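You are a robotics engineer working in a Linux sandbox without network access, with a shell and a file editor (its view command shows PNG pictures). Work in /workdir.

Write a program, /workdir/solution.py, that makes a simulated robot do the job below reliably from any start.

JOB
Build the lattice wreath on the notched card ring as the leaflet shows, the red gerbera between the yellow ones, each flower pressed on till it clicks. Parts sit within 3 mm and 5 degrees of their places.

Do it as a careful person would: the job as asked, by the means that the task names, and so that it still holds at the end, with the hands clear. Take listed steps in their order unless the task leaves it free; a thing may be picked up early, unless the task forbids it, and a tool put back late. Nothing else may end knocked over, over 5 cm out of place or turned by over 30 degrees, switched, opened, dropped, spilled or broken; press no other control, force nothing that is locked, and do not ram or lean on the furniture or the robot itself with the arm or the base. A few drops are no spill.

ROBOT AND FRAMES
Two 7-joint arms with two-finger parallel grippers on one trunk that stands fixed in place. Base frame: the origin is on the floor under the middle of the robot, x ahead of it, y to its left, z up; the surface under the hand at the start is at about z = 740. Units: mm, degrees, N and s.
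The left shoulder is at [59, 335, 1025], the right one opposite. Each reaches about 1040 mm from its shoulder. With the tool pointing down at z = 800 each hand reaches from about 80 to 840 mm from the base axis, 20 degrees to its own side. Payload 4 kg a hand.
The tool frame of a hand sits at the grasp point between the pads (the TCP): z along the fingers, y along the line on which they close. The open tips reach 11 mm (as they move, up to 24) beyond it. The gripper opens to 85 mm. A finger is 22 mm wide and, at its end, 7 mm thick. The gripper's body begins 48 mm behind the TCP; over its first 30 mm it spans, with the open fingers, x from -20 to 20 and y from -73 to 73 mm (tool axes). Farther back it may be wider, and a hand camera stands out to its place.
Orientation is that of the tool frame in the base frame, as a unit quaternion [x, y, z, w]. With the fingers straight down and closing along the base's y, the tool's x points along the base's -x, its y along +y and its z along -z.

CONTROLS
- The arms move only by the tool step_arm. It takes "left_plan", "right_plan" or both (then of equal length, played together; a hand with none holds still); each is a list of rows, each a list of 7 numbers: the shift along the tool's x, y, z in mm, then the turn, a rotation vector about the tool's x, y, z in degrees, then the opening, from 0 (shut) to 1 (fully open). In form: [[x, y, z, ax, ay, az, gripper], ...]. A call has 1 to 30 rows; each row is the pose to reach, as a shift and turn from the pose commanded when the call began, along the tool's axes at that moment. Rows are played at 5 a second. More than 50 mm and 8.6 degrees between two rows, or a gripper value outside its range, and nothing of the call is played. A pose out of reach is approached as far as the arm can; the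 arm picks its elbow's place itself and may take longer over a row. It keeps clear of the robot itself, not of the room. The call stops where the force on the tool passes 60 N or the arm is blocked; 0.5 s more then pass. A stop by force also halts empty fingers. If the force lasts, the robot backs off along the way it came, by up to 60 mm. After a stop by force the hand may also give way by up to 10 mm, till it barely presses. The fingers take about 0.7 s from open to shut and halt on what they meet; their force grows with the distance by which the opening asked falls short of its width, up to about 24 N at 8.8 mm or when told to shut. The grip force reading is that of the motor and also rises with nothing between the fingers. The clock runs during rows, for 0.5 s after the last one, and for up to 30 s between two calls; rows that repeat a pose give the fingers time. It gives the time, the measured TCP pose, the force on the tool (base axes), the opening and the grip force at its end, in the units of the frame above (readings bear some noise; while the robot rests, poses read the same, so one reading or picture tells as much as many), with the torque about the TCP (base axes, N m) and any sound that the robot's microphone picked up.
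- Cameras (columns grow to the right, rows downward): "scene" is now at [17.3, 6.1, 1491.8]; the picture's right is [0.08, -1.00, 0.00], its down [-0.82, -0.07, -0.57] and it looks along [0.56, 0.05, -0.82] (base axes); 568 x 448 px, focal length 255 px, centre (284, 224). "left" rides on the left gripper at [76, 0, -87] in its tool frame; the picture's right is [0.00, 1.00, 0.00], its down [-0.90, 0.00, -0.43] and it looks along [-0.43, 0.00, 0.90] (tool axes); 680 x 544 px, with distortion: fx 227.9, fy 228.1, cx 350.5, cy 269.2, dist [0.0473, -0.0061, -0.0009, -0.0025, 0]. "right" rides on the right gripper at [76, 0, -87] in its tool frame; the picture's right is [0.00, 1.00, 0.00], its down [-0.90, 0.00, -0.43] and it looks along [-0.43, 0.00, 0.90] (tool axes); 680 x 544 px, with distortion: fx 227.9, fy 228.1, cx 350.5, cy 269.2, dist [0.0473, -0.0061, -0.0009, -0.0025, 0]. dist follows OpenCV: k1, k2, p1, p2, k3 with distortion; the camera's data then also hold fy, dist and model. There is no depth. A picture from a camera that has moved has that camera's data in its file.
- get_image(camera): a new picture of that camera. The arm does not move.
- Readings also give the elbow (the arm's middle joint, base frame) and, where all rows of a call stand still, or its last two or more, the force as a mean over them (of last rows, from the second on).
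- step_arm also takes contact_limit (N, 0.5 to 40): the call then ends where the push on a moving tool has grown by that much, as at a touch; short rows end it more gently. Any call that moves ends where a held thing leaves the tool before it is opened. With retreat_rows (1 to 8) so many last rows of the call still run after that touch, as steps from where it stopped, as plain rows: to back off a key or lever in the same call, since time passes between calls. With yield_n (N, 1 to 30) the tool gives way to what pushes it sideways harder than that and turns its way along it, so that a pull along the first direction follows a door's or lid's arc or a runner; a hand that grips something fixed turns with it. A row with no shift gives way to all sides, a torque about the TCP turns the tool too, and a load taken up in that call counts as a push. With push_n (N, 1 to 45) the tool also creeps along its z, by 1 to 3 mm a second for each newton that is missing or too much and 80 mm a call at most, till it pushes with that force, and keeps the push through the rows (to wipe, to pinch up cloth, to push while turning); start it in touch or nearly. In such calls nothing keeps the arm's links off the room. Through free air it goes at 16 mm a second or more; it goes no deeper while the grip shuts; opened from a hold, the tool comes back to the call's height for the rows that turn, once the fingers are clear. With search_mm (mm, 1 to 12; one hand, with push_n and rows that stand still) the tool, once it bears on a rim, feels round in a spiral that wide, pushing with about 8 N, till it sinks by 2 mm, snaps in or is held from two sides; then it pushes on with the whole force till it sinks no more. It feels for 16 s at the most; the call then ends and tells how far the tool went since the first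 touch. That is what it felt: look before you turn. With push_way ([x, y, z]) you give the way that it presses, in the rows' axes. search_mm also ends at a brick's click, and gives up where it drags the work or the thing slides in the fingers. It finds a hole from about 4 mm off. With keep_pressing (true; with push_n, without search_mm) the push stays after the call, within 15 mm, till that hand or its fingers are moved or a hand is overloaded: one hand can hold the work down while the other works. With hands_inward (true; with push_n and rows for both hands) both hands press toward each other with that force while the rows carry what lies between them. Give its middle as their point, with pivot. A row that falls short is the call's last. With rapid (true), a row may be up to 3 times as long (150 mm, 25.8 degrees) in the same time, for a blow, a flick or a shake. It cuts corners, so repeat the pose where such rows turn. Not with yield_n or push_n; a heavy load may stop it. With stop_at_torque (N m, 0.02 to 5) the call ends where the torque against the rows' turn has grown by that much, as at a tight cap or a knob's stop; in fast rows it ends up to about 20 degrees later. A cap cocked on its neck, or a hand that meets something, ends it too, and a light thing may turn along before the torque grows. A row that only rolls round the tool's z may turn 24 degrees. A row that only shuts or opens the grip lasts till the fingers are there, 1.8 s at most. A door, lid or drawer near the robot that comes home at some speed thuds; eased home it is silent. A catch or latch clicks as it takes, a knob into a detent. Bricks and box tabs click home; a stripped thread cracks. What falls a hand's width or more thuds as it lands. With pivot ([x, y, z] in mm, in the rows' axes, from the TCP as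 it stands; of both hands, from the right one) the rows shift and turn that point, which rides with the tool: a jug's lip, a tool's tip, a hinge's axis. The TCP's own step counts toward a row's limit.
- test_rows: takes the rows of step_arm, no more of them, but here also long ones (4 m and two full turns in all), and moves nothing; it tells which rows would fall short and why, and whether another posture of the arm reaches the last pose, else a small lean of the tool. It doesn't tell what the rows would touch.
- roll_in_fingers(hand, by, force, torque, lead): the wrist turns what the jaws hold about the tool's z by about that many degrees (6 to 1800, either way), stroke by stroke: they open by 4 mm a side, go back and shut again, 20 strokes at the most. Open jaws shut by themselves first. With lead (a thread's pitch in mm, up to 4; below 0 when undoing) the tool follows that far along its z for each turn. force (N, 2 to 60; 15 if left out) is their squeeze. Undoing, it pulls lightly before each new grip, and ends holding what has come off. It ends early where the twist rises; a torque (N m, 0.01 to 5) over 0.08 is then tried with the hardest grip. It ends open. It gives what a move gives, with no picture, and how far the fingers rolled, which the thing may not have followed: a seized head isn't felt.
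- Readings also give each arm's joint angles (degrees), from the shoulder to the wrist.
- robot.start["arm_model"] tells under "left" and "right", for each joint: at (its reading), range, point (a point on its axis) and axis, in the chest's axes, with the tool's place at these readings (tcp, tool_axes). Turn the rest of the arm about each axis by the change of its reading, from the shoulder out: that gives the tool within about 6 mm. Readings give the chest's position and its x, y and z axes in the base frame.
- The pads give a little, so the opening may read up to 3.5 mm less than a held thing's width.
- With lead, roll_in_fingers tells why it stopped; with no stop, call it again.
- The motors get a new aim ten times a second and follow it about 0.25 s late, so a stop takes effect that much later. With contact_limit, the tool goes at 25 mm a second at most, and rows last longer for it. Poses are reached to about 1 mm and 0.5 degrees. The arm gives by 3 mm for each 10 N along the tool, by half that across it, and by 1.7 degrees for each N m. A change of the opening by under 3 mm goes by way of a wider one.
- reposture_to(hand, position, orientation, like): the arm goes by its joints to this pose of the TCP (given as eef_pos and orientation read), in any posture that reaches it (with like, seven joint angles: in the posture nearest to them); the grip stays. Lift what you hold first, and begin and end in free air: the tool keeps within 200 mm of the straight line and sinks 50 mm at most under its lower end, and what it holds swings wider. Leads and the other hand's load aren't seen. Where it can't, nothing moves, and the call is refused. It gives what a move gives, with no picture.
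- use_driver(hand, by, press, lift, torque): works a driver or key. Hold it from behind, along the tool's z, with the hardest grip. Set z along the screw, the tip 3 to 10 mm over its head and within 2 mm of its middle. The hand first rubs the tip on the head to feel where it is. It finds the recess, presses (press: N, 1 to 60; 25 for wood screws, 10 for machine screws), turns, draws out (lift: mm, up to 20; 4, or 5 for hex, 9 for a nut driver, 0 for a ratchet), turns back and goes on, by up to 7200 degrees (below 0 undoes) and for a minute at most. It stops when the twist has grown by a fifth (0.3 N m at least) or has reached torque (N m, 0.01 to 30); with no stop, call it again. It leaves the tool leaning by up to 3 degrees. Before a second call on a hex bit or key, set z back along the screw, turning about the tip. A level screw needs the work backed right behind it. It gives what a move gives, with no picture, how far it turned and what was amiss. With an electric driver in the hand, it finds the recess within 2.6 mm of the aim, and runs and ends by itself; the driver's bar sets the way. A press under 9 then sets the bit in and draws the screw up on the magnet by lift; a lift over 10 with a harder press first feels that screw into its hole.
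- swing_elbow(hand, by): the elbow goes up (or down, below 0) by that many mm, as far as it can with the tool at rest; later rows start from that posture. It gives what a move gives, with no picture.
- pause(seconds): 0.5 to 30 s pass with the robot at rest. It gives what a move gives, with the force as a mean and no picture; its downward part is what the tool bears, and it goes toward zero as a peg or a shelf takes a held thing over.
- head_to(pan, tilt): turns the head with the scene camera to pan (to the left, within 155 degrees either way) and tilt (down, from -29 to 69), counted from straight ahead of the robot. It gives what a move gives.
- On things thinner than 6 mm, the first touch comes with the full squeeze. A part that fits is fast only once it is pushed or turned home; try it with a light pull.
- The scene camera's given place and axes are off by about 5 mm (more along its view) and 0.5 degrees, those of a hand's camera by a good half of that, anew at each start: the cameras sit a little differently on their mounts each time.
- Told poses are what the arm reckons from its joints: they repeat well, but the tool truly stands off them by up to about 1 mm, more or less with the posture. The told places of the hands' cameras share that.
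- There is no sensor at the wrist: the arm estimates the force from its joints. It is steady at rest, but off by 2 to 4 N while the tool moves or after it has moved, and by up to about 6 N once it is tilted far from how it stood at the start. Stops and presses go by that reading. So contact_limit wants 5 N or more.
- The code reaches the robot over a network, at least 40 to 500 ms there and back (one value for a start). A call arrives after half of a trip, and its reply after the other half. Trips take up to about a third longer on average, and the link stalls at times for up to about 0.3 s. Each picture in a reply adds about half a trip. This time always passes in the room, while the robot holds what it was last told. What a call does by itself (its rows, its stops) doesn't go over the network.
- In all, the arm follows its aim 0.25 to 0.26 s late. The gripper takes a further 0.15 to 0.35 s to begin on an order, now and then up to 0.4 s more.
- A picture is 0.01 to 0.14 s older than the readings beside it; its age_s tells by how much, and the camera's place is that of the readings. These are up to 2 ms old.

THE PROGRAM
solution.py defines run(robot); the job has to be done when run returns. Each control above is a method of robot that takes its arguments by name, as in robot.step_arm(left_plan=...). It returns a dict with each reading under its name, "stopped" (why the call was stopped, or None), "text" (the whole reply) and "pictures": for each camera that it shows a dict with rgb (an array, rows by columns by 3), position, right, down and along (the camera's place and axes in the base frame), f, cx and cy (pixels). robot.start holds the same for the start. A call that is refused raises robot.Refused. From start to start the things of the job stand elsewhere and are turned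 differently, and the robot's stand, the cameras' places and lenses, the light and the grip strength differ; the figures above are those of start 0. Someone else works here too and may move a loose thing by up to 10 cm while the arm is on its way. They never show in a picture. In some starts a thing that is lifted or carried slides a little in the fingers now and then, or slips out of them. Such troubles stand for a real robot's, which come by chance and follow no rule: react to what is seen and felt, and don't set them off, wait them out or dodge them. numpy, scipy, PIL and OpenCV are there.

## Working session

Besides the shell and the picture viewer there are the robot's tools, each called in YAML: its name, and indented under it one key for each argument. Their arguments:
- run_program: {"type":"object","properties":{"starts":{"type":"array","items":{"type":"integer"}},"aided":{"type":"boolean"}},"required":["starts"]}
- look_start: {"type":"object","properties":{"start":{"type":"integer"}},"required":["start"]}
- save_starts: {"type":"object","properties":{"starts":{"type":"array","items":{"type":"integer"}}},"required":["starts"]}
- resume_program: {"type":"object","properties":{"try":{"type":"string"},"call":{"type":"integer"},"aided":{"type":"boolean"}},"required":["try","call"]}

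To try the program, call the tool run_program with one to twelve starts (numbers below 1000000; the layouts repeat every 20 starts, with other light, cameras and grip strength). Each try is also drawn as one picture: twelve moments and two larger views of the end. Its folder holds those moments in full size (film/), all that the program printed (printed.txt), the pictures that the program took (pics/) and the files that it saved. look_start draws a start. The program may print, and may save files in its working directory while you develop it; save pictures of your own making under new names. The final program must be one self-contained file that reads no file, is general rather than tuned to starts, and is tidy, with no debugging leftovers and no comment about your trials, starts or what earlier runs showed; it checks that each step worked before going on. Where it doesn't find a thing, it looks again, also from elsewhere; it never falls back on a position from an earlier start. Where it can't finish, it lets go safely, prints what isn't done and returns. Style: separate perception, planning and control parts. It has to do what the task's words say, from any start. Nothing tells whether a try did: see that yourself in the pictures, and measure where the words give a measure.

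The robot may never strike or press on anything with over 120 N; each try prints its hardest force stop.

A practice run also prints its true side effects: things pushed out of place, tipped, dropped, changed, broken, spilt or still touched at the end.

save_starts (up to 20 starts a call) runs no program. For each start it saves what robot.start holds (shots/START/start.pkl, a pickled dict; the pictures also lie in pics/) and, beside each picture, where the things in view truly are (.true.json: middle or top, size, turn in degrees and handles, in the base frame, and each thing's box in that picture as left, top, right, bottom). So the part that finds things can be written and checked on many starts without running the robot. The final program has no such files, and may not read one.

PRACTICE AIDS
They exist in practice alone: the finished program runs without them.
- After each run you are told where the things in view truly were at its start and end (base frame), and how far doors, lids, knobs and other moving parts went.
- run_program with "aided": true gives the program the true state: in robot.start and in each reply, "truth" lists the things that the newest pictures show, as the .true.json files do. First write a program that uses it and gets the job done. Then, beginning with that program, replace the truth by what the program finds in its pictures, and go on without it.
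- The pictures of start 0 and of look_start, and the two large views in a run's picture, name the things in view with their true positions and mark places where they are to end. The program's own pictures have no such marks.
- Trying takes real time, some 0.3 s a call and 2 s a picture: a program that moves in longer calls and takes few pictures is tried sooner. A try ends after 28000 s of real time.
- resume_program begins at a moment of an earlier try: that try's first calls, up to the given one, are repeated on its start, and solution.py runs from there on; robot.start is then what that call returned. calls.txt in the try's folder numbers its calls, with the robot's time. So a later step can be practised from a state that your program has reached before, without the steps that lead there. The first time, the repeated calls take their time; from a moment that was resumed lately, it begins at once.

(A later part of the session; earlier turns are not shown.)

```bash
cd /workdir; wc -l src/*.py
```

```text
   251 src/a_model.py
   240 src/b_view.py
   325 src/c_ring.py
   600 src/d_parts.py
   135 src/dev.py
   472 src/e_plan.py
    34 src/explib.py
   265 src/f_control.py
   564 src/g_job.py
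  2886 total
```

```bash
cd /workdir; cat src/a_model.py src/b_view.py
```

```text
"""Builds the lattice wreath: two layers of sticks, the plait, four ferns, five flowers.

The file has five parts: the model of the kit and the robot, perception, planning,
control, and the job that ties them together. Units are mm, degrees and newtons.
"""
from dataclasses import dataclass, replace
from functools import cached_property
from itertools import chain, product

import cv2
import numpy as np
from scipy import ndimage
from scipy.optimize import least_squares, minimize
from scipy.spatial.transform import Rotation

# ======================================================================================
# Model: the kit, the robot and a little geometry
# ======================================================================================

TABLE = 740.0                       # each arm's heights are shifted so that this holds
TABLE_TINT = np.array([-0.11, 0.0, -0.2])       # logarithms of its red, green, blue over green

RING_OUTER, RING_INNER, RING_HEIGHT = 144.0, 116.0, 20.0
NOTCH_PITCH, NOTCH_WIDTH, NOTCH_PLAY = 38.0, 8.3, 1.5
STICK_LENGTH = {"short": 226.0, "long": 264.0}
STICK_RADIUS = 3.5
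LAYER_HEIGHT = (8.5, 15.5)          # of the sticks' axes, in the deep and shallow notches

PEG_CIRCLE, PEG_HEIGHT = 130.0, 53.0
PEG_ANGLES = (-8.5, -45.0, -81.5, 116.5, 153.5)
PLAIT_WIDTH, PLAIT_HEIGHT, EYELET_HEIGHT = 33.0, 14.0, 15.0
COLLAR_RADIUS, HOLE_RADIUS, COLLAR_HEIGHT = 8.0, 3.4, 9.0
LEAF_STATIONS = (8, 15, 25, 35, 45, 55, 65, 75, 85, 95, 101)    # from the collar's middle
LEAF_HALF_WIDTHS = (1.5, 7, 13, 16, 17, 16.5, 14, 10, 6, 2, 0)
LEAF_WIDTH, LEAF_HEIGHT = 36.0, 3.0
LEAF_MIDDLE = np.array([46.0, 0.0, 2.0])
FLOWER_RADIUS = {"yellow": 27.5, "red": 27.5, "white": 22.0}
HUB_RADIUS, HUB_HEIGHT, PETAL_HEIGHT, FLOWER_HEIGHT = 9.0, 11.0, 19.2, 24.0
FLOWER_SEAT = 43.0
LEAFLET_WIDTH, LEAFLET_HEIGHT, LEAFLET_LEAN = 420.0, 250.0, 35.0

# What the leaflet shows, by peg: the fern's turn from the outward direction, the flower.
FERN_TURNS = {0: 100.3, 2: -100.3, 3: -100.3, 4: 100.3}
FLOWER_COLOURS = {0: "yellow", 1: "red", 2: "yellow", 3: "white", 4: "white"}

SIDE = {"left": 1.0, "right": -1.0}
SHOULDER = np.array([59.0, 335.0, 1025.0])
UPPER_ARM, FOREARM = 421.0, 314.5
ARM_FOLDED = 285.0                  # how near to the shoulder the wrist gets
ARM_SPAN = 722.0                    # and how far from it
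WRIST_TO_TCP, FULL_OPENING = 310.0, 85.0
TOOL_DOWN = np.diag([-1.0, 1.0, -1.0])
CAMERA_PLACE = np.array([76.2, 0.0, -86.8])
CAMERA_AXES = np.array([[0, 1, 0], [-0.90278, 0, -0.4301], [-0.4301, 0, 0.90278]]).T
UP = np.array([0.0, 0.0, 1.0])


def unit(vector):
    return vector / (np.linalg.norm(vector, axis=-1, keepdims=True) + 1e-12)


def heading(angle):
    """The level unit vector(s) at this angle from the x axis."""
    angle = np.radians(angle)
    return np.stack([np.cos(angle), np.sin(angle), np.zeros_like(angle)], axis=-1)


def angle_of(vector):
    return float(np.degrees(np.arctan2(vector[1], vector[0])))


def wrap(angle, period=360.0):
    return (angle + period / 2) % period - period / 2


def turn(vector):
    return Rotation.from_rotvec(np.array(vector, float), degrees=True).as_matrix()


def turn_vector(matrix):
    return Rotation.from_matrix(matrix).as_rotvec(degrees=True)


def swing(a, b):
    """The shortest turn, as a vector, that takes the direction a to b."""
    axis = np.cross(a, b)
    return unit(axis) * np.degrees(np.arctan2(np.linalg.norm(axis), a @ b))


def at_height(point, height):
    """The point above or below this one that lies so high over the table."""
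    return np.array([point[0], point[1], TABLE + height])


def level_distance(a, b):
    return np.linalg.norm((np.asarray(a) - b)[..., :2], axis=-1)


def segment_distance(points, a, b):
    """Distance of points from the segment a-b, seen from above."""
    span, offset = (b - a)[:2], (points - a)[..., :2]
    share = np.clip(offset @ span / (span @ span + 1e-9), 0, 1)
    return np.linalg.norm(offset - share[..., None] * span, axis=-1)


def tip_reach(opening):
    """How far the finger tips stand beyond the TCP at this opening."""
    return np.sqrt(57.15 ** 2 - (opening / 2 - 5.5) ** 2) - 32.9


@dataclass
class Frame:
    """A rigid placement: its origin and its axes, as columns."""
    origin: np.ndarray
    axes: np.ndarray

    @staticmethod
    def level(origin, yaw):
        return Frame(np.array(origin, float), turn(UP * yaw))

    def __call__(self, points):
        return np.asarray(points, float) @ self.axes.T + self.origin

    def __matmul__(self, other):
        return Frame(self(other.origin), self.axes @ other.axes)

    def inverse(self):
        return Frame(-self.origin @ self.axes, self.axes.T)

    def moved(self, shift, rotation=(0, 0, 0)):
        """Shifted, and turned about its own origin, along the outer axes."""
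        return Frame(self.origin + shift, turn(rotation) @ self.axes)

    def turned_about(self, pivot, rotation):
        return Frame(pivot + turn(rotation) @ (self.origin - pivot), turn(rotation) @ self.axes)

    @property
    def yaw(self):
        return angle_of(self.axes[:, 0])

    @property
    def tilt(self):
        return float(np.degrees(np.arccos(np.clip(self.axes[2, 2], -1, 1))))


@dataclass(eq=False)
class Part:
    """A piece of the kit and where it is.

    A stick's frame is at its middle, x along it. A fern's is under its collar, x towards
    the leaf's tip. A flower's is under its hub, and the plait's under its middle.
    """
    kind: str                       # short, long, stick (either), fern, plait, or a colour
    frame: Frame
    length: float = 0.0             # of a stick, as far as it was seen
    doubtful: bool = False          # it may be something else, or not lie quite like this

    @property
    def place(self):
        return self.frame.origin

    @property
    def family(self):
        return family_of(self.kind)

    @property
    def ends(self):
        if self.kind == "fern":
            return self.frame([[0, 0, 0], [LEAF_STATIONS[-1], 0, 0]])
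        return self.frame([[-self.length / 2, 0, 0], [self.length / 2, 0, 0]])

    @property
    def middle(self):
        return self.ends.mean(axis=0)

    @property
    def outline(self):
        """Points on the edges of a stick, fern or flower."""
        circle = heading(np.arange(0, 360, 15.0))
        if self.family == "stick":
            return np.linspace(*self.ends, 60) + UP * STICK_RADIUS
        if self.family == "flower":
            rim = circle * FLOWER_RADIUS[self.kind]
            points = [circle * HUB_RADIUS, rim + UP * HUB_HEIGHT, rim + UP * FLOWER_HEIGHT]
        else:
            collar = circle * COLLAR_RADIUS
            edge = np.c_[LEAF_STATIONS, LEAF_HALF_WIDTHS, np.full(len(LEAF_STATIONS), LEAF_HEIGHT)]
            points = [collar, collar + UP * COLLAR_HEIGHT, edge, edge * [1, -1, 1]]
        return self.frame(np.vstack(points))

    def is_at(self, other):
        """Whether the two are sightings of the same thing."""
        if self.family != other.family:
            return False
        if self.family != "stick":
            return level_distance(self.middle, other.middle) < 28
        apart = min(segment_distance(self.place, *other.ends),
                    segment_distance(other.place, *self.ends))
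        return apart < 12 and abs(wrap(self.frame.yaw - other.frame.yaw, 180)) < 8


def family_of(kind):
    return "stick" if kind in STICK_LENGTH else "flower" if kind in FLOWER_RADIUS else kind


@dataclass(frozen=True)
class Slot:
    """A pair of notches. Layer 0 runs along the ring's y, layer 1 along its x."""
    layer: int
    index: int

    @property
    def kind(self):
        return "short" if abs(self.index) == 2 else "long"

    @property
    def frame(self):
        yaw = 90.0 * (1 - self.layer)
        across = heading(yaw + 90) * NOTCH_PITCH * self.index
        return Frame.level(across + UP * LAYER_HEIGHT[self.layer], yaw)

    @property
    def free_span(self):
        """Half of the length over which the stick is clear of the ring."""
        return float(np.sqrt(RING_INNER ** 2 - (NOTCH_PITCH * self.index) ** 2))


SLOTS = [Slot(layer, index) for layer in (0, 1) for index in (0, -1, 1, -2, 2)]
PEGS = heading(np.array(PEG_ANGLES)) * PEG_CIRCLE


def fern_seat(peg):
    return Frame.level(PEGS[peg] + UP * (RING_HEIGHT + PLAIT_HEIGHT),
                       PEG_ANGLES[peg] + FERN_TURNS[peg])


def flower_seat(peg):
    """Turned so that the hand's camera is over the lattice."""
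    return Frame.level(PEGS[peg] + UP * FLOWER_SEAT, PEG_ANGLES[peg] + 180)


def stick_between(a, b, whole):
    along = unit(b - a)
    across = unit(np.cross(UP, along))
    length = float(np.linalg.norm(b - a))
    kind = next((name for name, full in STICK_LENGTH.items()
                 if abs(full - length) < 13 and (whole or name == "long")), "stick")
    axes = np.column_stack([along, across, np.cross(along, across)])
    return Part(kind, Frame((a + b) / 2, axes), length)


# ======================================================================================
# Perception: pictures
# ======================================================================================

def blur(image, sigma):
    return cv2.GaussianBlur(np.asarray(image, np.float32), (0, 0), sigma)


def ramp(values, low, high):
    return np.clip((values - low) / (high - low), 0, 1).astype(np.float32)


def correlate(image, kernel):
    return cv2.filter2D(np.asarray(image, np.float32), -1, kernel.astype(np.float32),
                        borderType=cv2.BORDER_CONSTANT)


def band(inner, outer, scale, extent=None):
    """A kernel that averages over the distances from inner to outer."""
    half = int(np.ceil((extent or outer) * scale)) + 1
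    radius = np.hypot(*np.mgrid[-half:half + 1, -half:half + 1])
    kernel = np.clip(outer * scale - radius + 0.5, 0, 1)
    if inner > 0:
        kernel = kernel * np.clip(radius - inner * scale + 0.5, 0, 1)
    return kernel / kernel.sum()


def row_peaks(scores):
    """For each row: where it is highest, to a fraction of a step, and how high."""
    index = scores[:, 1:-1].argmax(axis=1) + 1
    before, top, after = (scores[np.arange(len(scores)), index + k] for k in (-1, 0, 1))
    fraction = np.clip((before - after) / (2 * (before - 2 * top + after) - 1e-9), -1, 1)
    return index + fraction, np.where(top >= np.maximum(before, after), top, 0.0)


def descend(cost, starts, stride, precision):
    """Minimises a rough cost from each of these starts; the best result has x and fun."""
    corners = stride * np.vstack([np.zeros(len(starts[0])), np.eye(len(starts[0]))])
    results = [minimize(cost, start, method="Nelder-Mead",
                        options=dict(initial_simplex=start + corners, xatol=precision, fatol=0.01))
               for start in starts]
    return min(results, key=lambda result: result.fun)


class Grid:
    """Evenly spaced points on a frame's x-y plane: rows along x, columns along y."""

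    def __init__(self, frame, half_x, half_y, scale):
        self.frame, self.scale = frame, scale
        self.x, self.y = (np.arange(-int(half * scale), int(half * scale) + 1) / scale
                          for half in (half_x, half_y))
        self.points = (frame.origin + self.x[:, None, None] * frame.axes[:, 0]
                       + self.y[None, :, None] * frame.axes[:, 1])

    def within(self, reach):
        """The cells that are no farther from the middle than this, along x and along y."""
        return np.hypot(self.x[:, None] / (reach[0] + 1), self.y / (reach[1] + 1)) < 1

    def peak(self, score):
        """The point with the highest score, and that score."""
        inner = score[1:-1, 1:-1]
        i, j = np.unravel_index(inner.argmax(), inner.shape)
        (di, dj), _ = row_peaks(np.array([score[i:i + 3, j + 1], score[i + 1, j:j + 3]]))
        point = self.frame([self.x[i] + di / self.scale, self.y[j] + dj / self.scale, 0])
        return point, float(inner[i, j])

    def peaks(self, score, least, apart):
        """The cells with the locally highest scores, best first."""
        size = 2 * int(apart * self.scale) + 1
        tops = (score >= ndimage.maximum_filter(score, size)) & (score > least)
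        return sorted(map(tuple, np.argwhere(tops)), key=lambda cell: -score[cell])


class View:
    """A picture with its camera. Colours are taken relative to the table's green."""

    def __init__(self, picture, cast, mount=np.zeros(6), height_error=0.0, opening=None):
        self.rgb, self.cast = np.asarray(picture["rgb"]), cast
        self.focal = np.array([picture["f"], picture.get("fy", picture["f"])], float)
        self.middle = np.array([picture["cx"], picture["cy"]], float) - 0.5
        self.distortion = np.array(picture.get("dist", np.zeros(5)), float)
        self.opening = opening
        axes = np.column_stack([picture["right"], picture["down"], picture["along"]])
        self.told = Frame(picture["position"] - UP * height_error, turn(turn_vector(axes)))
        self.tool = self.told @ Frame(CAMERA_PLACE, CAMERA_AXES).inverse()
        self.camera = self.mounted(mount)

    def mounted(self, mount):
        """The camera's frame if it is so far off its nominal seat."""
        return self.told @ Frame(mount[:3], turn(mount[3:]))

    def project(self, points, camera=None):
        camera = camera or self.camera
        local = (points - camera.origin) @ camera.axes
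        depth = np.maximum(local[..., 2], 1e-3)
        x, y = np.clip(local[..., 0] / depth, -2, 2), np.clip(local[..., 1] / depth, -2, 2)
        k1, k2, p1, p2, k3 = self.distortion
        r2 = x * x + y * y
        gain = 1 + r2 * (k1 + r2 * (k2 + r2 * k3))
        bent = [x * gain + 2 * p1 * x * y + p2 * (r2 + 2 * x * x),
                y * gain + 2 * p2 * x * y + p1 * (r2 + 2 * y * y)]
        return np.stack(bent, axis=-1) * self.focal + self.middle

    @staticmethod
    def read(image, pixels):
        return cv2.remap(image, pixels.astype(np.float32), None, cv2.INTER_LINEAR)

    def sample(self, points, *images):
        """The images' values at a two-dimensional array of points in space."""
        pixels = self.project(points)
        values = [self.read(image, pixels) for image in images]
        return values if len(values) > 1 else values[0]

    def footprint(self, height, scale):
        """A level grid over what the picture shows well enough."""
        drop = self.camera.origin[2] - TABLE
        ahead = self.camera.origin + self.camera.axes[:, 2] * drop
        half = min(1.5 * drop, 750.0)
        return Grid(Frame.level(at_height(ahead, height), 0), half, half, scale)

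    @cached_property
    def clear(self):
        """One where the picture shows the room, zero on the gripper and the border."""
        mask = np.zeros(self.rgb.shape[:2], np.float32)
        mask[2:-2, 2:-2] = 1
        if self.opening is None:
            return mask
        half, tip = self.opening / 2, tip_reach(self.opening)
        boxes = [(12.5, half - 0.5, half + 9, tip - 40, tip + 1),
                 (11, half + 5, half + 17, tip - 45, tip - 3),
                 (17, half - 0.5, half + 30, tip - 52, tip - 36),
                 (22, half * 0.6 - 1, half + 38, tip - 75, tip - 46),
                 (25, 0, 110, -90, -46)]
        for side in (-1, 1):
            for x, y0, y1, z0, z1 in boxes:
                corners = [[a, side * b, c] for a in (-x, x) for b in (y0, y1) for c in (z0, z1)]
                pixels = self.project(self.tool(corners)).round().astype(np.int32)
                cv2.fillConvexPoly(mask, cv2.convexHull(pixels), 0)
        return mask

    @cached_property
    def smooth(self):
        return blur(self.rgb, 0.6)

    @cached_property
    def table_colour(self):
        some = self.smooth[::3, ::3][self.clear[::3, ::3] > 0]
        red, green, blue = (np.log(some + 8) - self.cast).T
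        table = ((green > red + 0.015) & (green > blue + 0.05) & (green < blue + 0.36)
                 & (green > 4.2) & (green < 5.55) & (some[:, 0] < 235))
        return np.median(some[table] if table.sum() > 50 else some, axis=0)

    @cached_property
    def relative(self):
        """The logarithm of each colour channel over that of the table."""
        return np.log((self.smooth + 8) / (self.table_colour + 8))

    @cached_property
    def warm(self):
        """Red over green: high on card, wood, brass and petals."""
        return (self.relative[..., 0] - self.relative[..., 1]) * self.clear

    @cached_property
    def rich(self):
        """Green over blue: high on what is yellow or leaf green, below zero on white."""
        return (self.relative[..., 1] - self.relative[..., 2]) * self.clear

    @cached_property
    def bright(self):
        return self.smooth[..., 0] * 0.7 + self.smooth[..., 1] * 0.3

    @cached_property
    def straw(self):
        """About zero on the table and one on a stick, on its lit side as on its shaded one."""
        weights = np.array([2, 0, -1], np.float32)
        table = self.table_colour @ weights
        return (self.smooth @ weights - table) / np.clip(350 - table, 90, 1.6 * table) * self.clear

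    @cached_property
    def greener(self):
        """Green less red, without the camera's cast, which fades out in the highlights."""
        red, green = self.smooth[..., 0], self.smooth[..., 1]
        return green - red * np.exp(-self.cast[0] * ramp(red, 235, 195))

    @cached_property
    def leafy(self):
        """Near one on the ferns."""
        return (ramp(self.rich - 1.2 * self.warm, 0.06, 0.18) * ramp(self.greener, 4, 12)
                * ramp(self.warm - 0.2 * np.minimum(self.rich, 0.3), 0.07, 0.02))

    @cached_property
    def woven(self):
        """Near one on the plait, which is brown and has a grain in all directions."""
        down, right = np.gradient(self.relative[..., 0])
        xx, yy, xy = (blur(a * b, 1.2) for a, b in ((down, down), (right, right), (down, right)))
        grain = np.sqrt(np.maximum((xx + yy) / 2 - np.hypot((xx - yy) / 2, xy), 0))
        return blur(ramp(grain, 0.015, 0.05) * ramp(self.warm, 0.1, 0.2)
                    * ramp(self.rich - self.warm, 0.08, -0.02), 1.5)

    @cached_property
    def bare(self):
        """Near one on the bare table."""
        return ramp(np.hypot(1.3 * self.warm, self.rich), 0.17, 0.11) * self.clear


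def colour_cast(picture):
    """The logarithms of a camera's colour gains, from the table in front of the robot.

    A cast makes colours warmer or colder; the table stays greener than floor and paper.
    """
    view = View(picture, np.zeros(3))
    ahead = Grid(Frame.level(at_height([500, 0], 0), 0), 220, 500, 0.25)
    logs = np.log(view.sample(ahead.points, blur(view.rgb, 1.5)).reshape(-1, 3) + 8)
    tints = logs - logs[:, 1:2]
    as_green = np.abs((tints - TABLE_TINT) @ [0.65, 0, 1]) < 0.16
    tints = tints[as_green & (logs[:, 1] > 4.2) & (logs.max(axis=1) < 5.55)]
    table = max((tints[np.abs(tints[:, 0] - red) < 0.04] for red in np.arange(-0.6, 0.25, 0.01)),
                key=len)
    return np.median(table, axis=0) - TABLE_TINT if len(table) > 100 else np.zeros(3)


def triangulate(views, points):
    """The point nearest to the sight lines through these points, and their miss."""
    across = [np.eye(3) - np.outer(ray, ray)
              for ray in (unit(p - view.camera.origin) for view, p in zip(views, points))]
    point = np.linalg.solve(sum(across), sum(m @ p for m, p in zip(across, points)))
    return point, max(np.linalg.norm(m @ (point - p)) for m, p in zip(across, points))


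def resting_point(view, point, height):
    """A triangulated point, put at this height if it is about there: it then lies flat."""
    return seen_at(view, point, height) if point[2] < TABLE + height + 4 else point


def seen_at(view, point, height):
    """Where the sight line through a point is so high over the table."""
    eye = view.camera.origin
    return eye + (point - eye) * (TABLE + height - eye[2]) / (point[2] - eye[2])
```

```bash
cd /workdir; cat src/c_ring.py
```

```text
# ======================================================================================
# Perception: the leaflet, the ring, the lattice in it, and the hand cameras' seats
# ======================================================================================

@dataclass
class Edges:
    """Model points, each with a line in the picture on which it was found."""
    points: np.ndarray
    pixels: np.ndarray
    normals: np.ndarray
    glare: np.ndarray               # one where a bright face may look too large
    expected: int

    def __add__(self, other):
        arrays = ("points", "pixels", "normals", "glare")
        return Edges(*(np.concatenate([getattr(self, a), getattr(other, a)]) for a in arrays),
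                     self.expected + other.expected)

    def those(self, chosen):
        return Edges(self.points[chosen], self.pixels[chosen], self.normals[chosen],
                     self.glare[chosen], self.expected)

    def misses(self, view, frame, spread, camera=None):
        offsets = view.project(frame(self.points), camera) - self.pixels
        return (offsets * self.normals).sum(axis=1) + spread * self.glare


def find_hoops(view):
    """The middles of the ring-sized hoops in view, the clearest first."""
    grid = view.footprint(RING_HEIGHT - 4, 0.33)
    warm, bare, clear = view.sample(grid.points, view.warm, view.bare, view.clear)
    solid = ramp(warm, 0.04, 0.11)

    def share(image, inner, outer):
        kernel = band(inner, outer, grid.scale)
        return correlate(image, kernel) / np.maximum(correlate(clear, kernel), 0.4)

    score = (share(solid, RING_INNER + 3, RING_OUTER - 3) - 1
             + 0.5 * share(bare, 75, RING_INNER - 8)
             + 0.5 * share(bare, RING_OUTER + 5, RING_OUTER + 20))
    return [at_height(grid.points[cell], 0) for cell in grid.peaks(score, 0.42, 100)]


def spot_ring(view):
    """About where the bare ring is, or None. Unlike the plait, it is smooth."""
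    circles = heading(np.arange(0, 360.0)) * np.arange(123, 138.0, 2)[:, None, None]
    for middle in find_hoops(view):
        bright, seen = view.sample(at_height(middle, RING_HEIGHT - 4) + circles,
                                   view.bright, view.clear)
        grain = np.abs(np.log((bright + 8) / (np.roll(bright, 2, axis=1) + 8)))
        if np.percentile(grain[seen > 0.5], 40) < 0.028:
            return Frame.level(middle, 0)
    return None


def spot_leaflet(view):
    """The middle of the leaflet's lower edge, x pointing behind it, or None."""
    grid = view.footprint(0, 0.2)
    bare = view.sample(grid.points, view.bare)
    x, y = np.mgrid[-55:56, -55:56] / grid.scale

    def best_at(yaw):
        c, s, _ = heading(yaw)
        behind, beside = x * c + y * s, np.abs(y * c - x * s) - LEAFLET_WIDTH / 2
        table = [(np.abs(behind + 15) < 15) & (beside < 0),
                 (np.abs(behind - 15) < 15) & (np.abs(beside - 20) < 20)]
        paper = [(np.abs(behind - 25) < 25) & (beside < 0) & (beside > -w) for w in (40, np.inf)]
        kernel = sum(a / a.sum() - b / b.sum() for a, b in zip(table, paper)) / 2
        point, score = grid.peak(correlate(bare, kernel))
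        return Frame.level(point, yaw), score

    leaflet, score = max(map(best_at, np.arange(-30, 31, 2.0)), key=lambda found: found[1])
    return leaflet if score > 0.6 else None


def ring_outline(filled):
    """Points on the edges of the ring's top face, with normals that lead off the face."""
    points, normals = [], []
    outward = heading(np.arange(1, 360, 2.0))
    for radius, sign in ((RING_OUTER, 1), (RING_INNER, -1)):
        to_notch = np.abs(np.abs(outward[:, :2, None]) * radius - NOTCH_PITCH * np.arange(3))
        whole = to_notch.min(axis=(1, 2)) > 6.5
        points += list(outward[whole] * radius)
        normals += list(outward[whole] * sign)
    for slot in SLOTS:
        if slot in filled:
            continue
        frame, end = slot.frame, STICK_LENGTH[slot.kind] / 2 + NOTCH_PLAY
        for way in (-1, 1):
            for side in (-1, 1):
                for along in np.arange(slot.free_span + 6, end - 2, 2.5):
                    points.append(frame([way * along, side * NOTCH_WIDTH / 2, 0]))
                    normals.append(-side * frame.axes[:, 1])
                points.append(frame([way * end, side, 0]))
                normals.append(-way * frame.axes[:, 0])
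    return np.array(points) * [1, 1, 0] + UP * RING_HEIGHT, np.array(normals)


def picture_normals(view, points, normals):
    """Pixels of points on level lines, and the lines' normals in the picture."""
    pixels = view.project(points)
    along = unit(view.project(points + np.cross(normals, UP)) - pixels)
    across = view.project(points + normals) - pixels
    return pixels, unit(across - along * (across * along).sum(axis=1, keepdims=True))


def match_outline(view, ring, filled, reach):
    """Looks for the top face's edges within so many pixels of where they should be."""
    points, normals = ring_outline(filled)
    pixels, across = picture_normals(view, ring(points), normals @ ring.axes.T)
    steps = np.arange(-reach - 1, reach + 1.01, 0.5)
    lines = pixels[:, None] + across[:, None] * steps[:, None]
    values = view.read(view.bright, lines)
    seen = view.read(view.clear, lines).min(axis=1) > 0.99
    index, drop = row_peaks(values[:, :-3] - values[:, 3:])
    pixels = pixels + across * (steps[0] + 0.5 * (index + 1.5))[:, None]
    found = seen & (drop > 6)
    return Edges(points[found], pixels[found], across[found], np.ones(found.sum()), seen.sum())


def stick_middles(view, points, along, reach):
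    """Looks sideways from each point for a stick: its middle, if found, and if in sight."""
    across = unit(np.cross(along, points - view.camera.origin))
    steps = np.arange(-reach - 5.5, reach + 5.51, 0.5)
    straw, clear = view.sample(points[:, None] + across[:, None] * steps[:, None],
                               view.straw, view.clear)
    rise = straw[:, 6:] - straw[:, :-6]
    up, down = np.maximum(rise[:, :-14], 0), np.maximum(-rise[:, 14:], 0)
    index, contrast = row_peaks(2 * up * down / (up + down + 1e-6))
    middles = points + across * (steps[0] + 0.5 * (index + 10))[:, None]
    seen = clear.min(axis=1) > 0.99
    return middles, seen & (contrast > max(0.15, 0.55 * np.percentile(contrast * seen, 94))), seen


def match_lattice(view, ring, filled, reach):
    """Looks for the laid sticks within so many mm of where they should be."""
    rows = [(slot.frame, np.arange(8 - slot.free_span, slot.free_span - 8, 5)) for slot in filled]
    points = np.concatenate([f.origin + np.outer(x, f.axes[:, 0]) for f, x in rows])
    along = np.concatenate([np.tile(f.axes[:, 0], (len(x), 1)) for f, x in rows]) @ ring.axes.T
    middles, found, seen = stick_middles(view, ring(points), along, reach)
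    pixels, across = picture_normals(view, middles, np.cross(UP, along))
    return Edges(points[found], pixels[found], across[found], np.zeros(found.sum()), seen.sum())


def fit_ring(view, ring, filled=(), slack=1.0):
    """Refines the ring's frame on its edges and its sticks; None if they aren't there.

    A full lattice is enough by itself, and the plait hides the edges from then on.
    Slack is how far, in mm, the camera's own place may be off.
    """
    change = np.zeros(7)
    stiffness = np.array([0.01, 0.01, 3 / slack, 20 / slack, 20 / slack, 0.05, 3])
    for reach in (6, 3, 2):
        frame = ring.moved(change[:3], change[3:6])
        edges = match_lattice(view, frame, filled, reach) if filled else None
        if len(filled) < len(SLOTS):
            outline = match_outline(view, frame, filled, reach)
            edges = edges + outline if edges else outline
        if len(edges.points) < 40:
            return None

        def misses(x):
            return edges.misses(view, ring.moved(x[:3], x[3:6]), x[6])

        change = least_squares(lambda x: np.r_[misses(x), x * stiffness], change,
                               loss="soft_l1", f_scale=0.3, max_nfev=25).x
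    agreeing = np.abs(misses(change)) < 0.8
    if agreeing.sum() < max(35, 0.42 * edges.expected):
        return None
    return ring.moved(change[:3], change[3:6]), edges.those(agreeing)


def best_ring_yaw(view, middle, near, filled):
    """The turn, within 45 degrees of near, at which the notches or the sticks show."""
    def evidence(yaw):
        ring, total = Frame.level(middle, yaw), 0.0
        for slot in filled or SLOTS:
            if filled:
                along, lift, image = np.arange(-80.0, 81, 8), 0.0, view.straw
            else:
                along = np.outer([-1, 1], slot.free_span + np.arange(4, 16, 2)).ravel()
                lift, image = RING_HEIGHT - LAYER_HEIGHT[slot.layer], -view.bright
            local = [[[x, y, lift] for x in along] for y in (-10, 0, 10)]
            values, clear = view.sample((ring @ slot.frame)(local), image, view.clear)
            total += ((values[1] - values[::2].max(axis=0)) * clear.min(axis=0)).sum()
        return total
    return max(near + np.arange(-45, 45, 1.5), key=evidence)


def lattice_phase(view, guess):
    """The frame nearest to the guess whose cells are those of the full lattice in view."""
    grid = Grid(guess.moved(UP * np.mean(LAYER_HEIGHT)), 120, 120, 0.5)
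    straw = ramp(view.sample(grid.points, view.straw), 0, 1)
    ridges = straw - blur(straw, 5)

    def wave(yaw):
        cells = (grid.points - guess.origin) @ heading(yaw) / NOTCH_PITCH
        return (ridges * np.exp(2j * np.pi * cells)).sum()

    yaw = max(guess.yaw + np.arange(-45.0, 45), key=lambda a: abs(wave(a) * wave(a + 90)))
    shift = sum(heading(a) * np.angle(wave(a)) for a in (yaw, yaw + 90)) * NOTCH_PITCH / (2 * np.pi)
    return Frame.level(guess.origin + shift, yaw)


def step_to_lattice(view, ring, head_start):
    """The lattice repeats: steps the frame by whole cells to where most of the cells' sides
    show as sticks. The frame itself has a head start of so many sides."""
    patch = np.array([[x, y, 0] for y in (-9, 0, 9) for x in np.linspace(-10, 10, 9)])
    sides = np.array([slot.frame(patch + [x, 0, 0]) for slot in SLOTS
                      for x in np.arange(-2.5, 3) * NOTCH_PITCH if abs(x) < slot.free_span])

    def match(frame):
        samples = view.sample(frame(sides), view.straw, view.woven, view.leafy, view.clear)
        straw, woven, leafy, clear = np.reshape(samples, (4, len(sides), 3, -1)).mean(axis=3)
        votes = (ramp(straw[:, 1] - straw[:, ::2].max(axis=1), 0.25, 0.5) - 0.3
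                 - 0.5 * ramp(woven.mean(axis=1), 0.1, 0.4))
        in_sight = (clear.min(axis=1) > 0.99) * (1 - leafy.max(axis=1))
        return votes @ in_sight + head_start * (frame is ring)

    steps = [ring @ Frame.level([i * NOTCH_PITCH, j * NOTCH_PITCH, 0], 0)
             for i, j in product(range(-3, 4), repeat=2)]
    return max([ring] + steps, key=match)


def locate_ring(view, guess, filled=(), slack=1.0, search=False):
    """The ring's frame and edges in this view, looked for afresh if it has moved."""
    fit = None if search else fit_ring(view, guess, filled, slack)
    unmoved = fit and level_distance(fit[0].origin, guess.origin) < 3
    if len(filled) == len(SLOTS):
        frame = fit[0] if fit else lattice_phase(view, guess)
        stepped = step_to_lattice(view, frame, 3.2 if unmoved else 0.5)
        return fit if fit and stepped is frame else fit_ring(view, stepped, filled)
    if unmoved:
        return fit
    for middle in find_hoops(view):
        if level_distance(middle, guess.origin) < 150:
            yaw = best_ring_yaw(view, middle, guess.yaw, filled)
            return fit_ring(view, Frame.level(middle, yaw), filled, slack) or fit
    return fit


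def turn_to_pegs(views, ring):
    """The notches repeat every quarter turn; the pegs tell which quarter is meant."""
    def evidence(frame):
        total = 0.0
        for view in views:
            for foot in frame(PEGS):
                shaft = foot + np.outer(np.arange(PEG_HEIGHT - 12, PEG_HEIGHT, 2), UP)
                across = unit(np.cross(UP, foot - view.camera.origin))
                lines = shaft + across * np.array([-5, 0, 5])[:, None, None]
                warm, clear = view.sample(lines, view.warm, view.clear)
                total += (np.maximum(warm[1] - warm[::2].max(axis=0), 0) * clear.min(axis=0)).sum()
        return total
    return max((Frame.level(ring.origin, ring.yaw + 90 * k) for k in range(4)), key=evidence)


def sight_ring(view, guess):
    """The empty ring's frame and edges, for a camera whose seat isn't known yet, or None."""
    for ahead in (0, -6, 6, -12, 12):
        view.camera = view.mounted(np.array([0, 0, ahead, 0, 0, 0.0]))
        fit = locate_ring(view, guess, slack=30, search=True)
        if fit and len(fit[1].points) > 0.8 * fit[1].expected:
            return fit
    return None


def solve_mount(views, fits):
    """The camera's seat and the ring's frame on which these fits agree, or None."""
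    fits = [(view, *fit) for view, fit in zip(views, fits) if fit]
    if len(fits) < 3:
        return None
    first = Frame.level(at_height(fits[0][1].origin, 0), fits[0][1].yaw)
    arm_stiffness = np.array([1.2, 1.2, 1.2, 6, 6, 6, 1])

    def ring_of(x):
        return first.moved([x[6], x[7], 0], UP * x[8])

    def residuals(x):
        own = x[9:].reshape(-1, 7)
        parts = [x[:6] * [0.15, 0.15, 0.15, 1.5, 1.5, 1.5], (own * arm_stiffness).ravel()]
        for (view, _, edges), error in zip(fits, own):
            camera = view.mounted(x[:6]).moved(error[:3], error[3:6])
            misses = edges.misses(view, ring_of(x), error[6], camera)
            parts.append(misses / (1 + (misses / 0.4) ** 2) ** 0.25)
        return np.concatenate(parts)

    x = least_squares(residuals, np.zeros(9 + 7 * len(fits)), method="lm", ftol=1e-5).x
    if np.abs(x[9:].reshape(-1, 7)[:, :3]).max() > 2.0:
        return None
    return x[:6], ring_of(x)


def calibrate_mount(views, guess):
    """How a hand's camera sits, from views of the empty ring: (mount, ring) or None."""
    rough = solve_mount(views, [sight_ring(view, guess) for view in views])
    if not rough:
        return None
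    for view in views:
        view.camera = view.mounted(rough[0])
    return solve_mount(views, [fit_ring(view, rough[1], slack=3) for view in views])


def stick_is_seated(view, ring, slot):
    """Seen from the side, a stick that rides on a notch's rim is off its line."""
    frame = ring @ slot.frame
    along = np.arange(10 - slot.free_span, slot.free_span - 10, 3)
    points = frame.origin + np.outer(along, frame.axes[:, 0])
    middles, found, seen = stick_middles(view, points, frame.axes[:, 0], 4)
    if found.sum() < max(12, 0.4 * seen.sum()):
        return False
    across = unit(np.cross(frame.axes[:, 0], frame.origin - view.camera.origin))
    line, _ = robust_line(along[found], (middles - points)[found] @ across)
    half = STICK_LENGTH[slot.kind] / 2
    return bool(np.abs(np.polyval(line, [-half, half])).max() < 2.0)


def robust_line(x, y, tolerance=0.8):
    """The straight line that most of the points lie on, and which of them do."""
    i, j = np.triu_indices(len(x), max(1, len(x) // 4))
    slope = (y[j] - y[i]) / (x[j] - x[i])
    misses = np.abs(y - y[i, None] - slope[:, None] * (x - x[i, None]))
    on_line = misses[np.minimum(misses, tolerance).sum(axis=1).argmin()] < tolerance
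    return np.polyfit(x[on_line], y[on_line], 1), on_line
```

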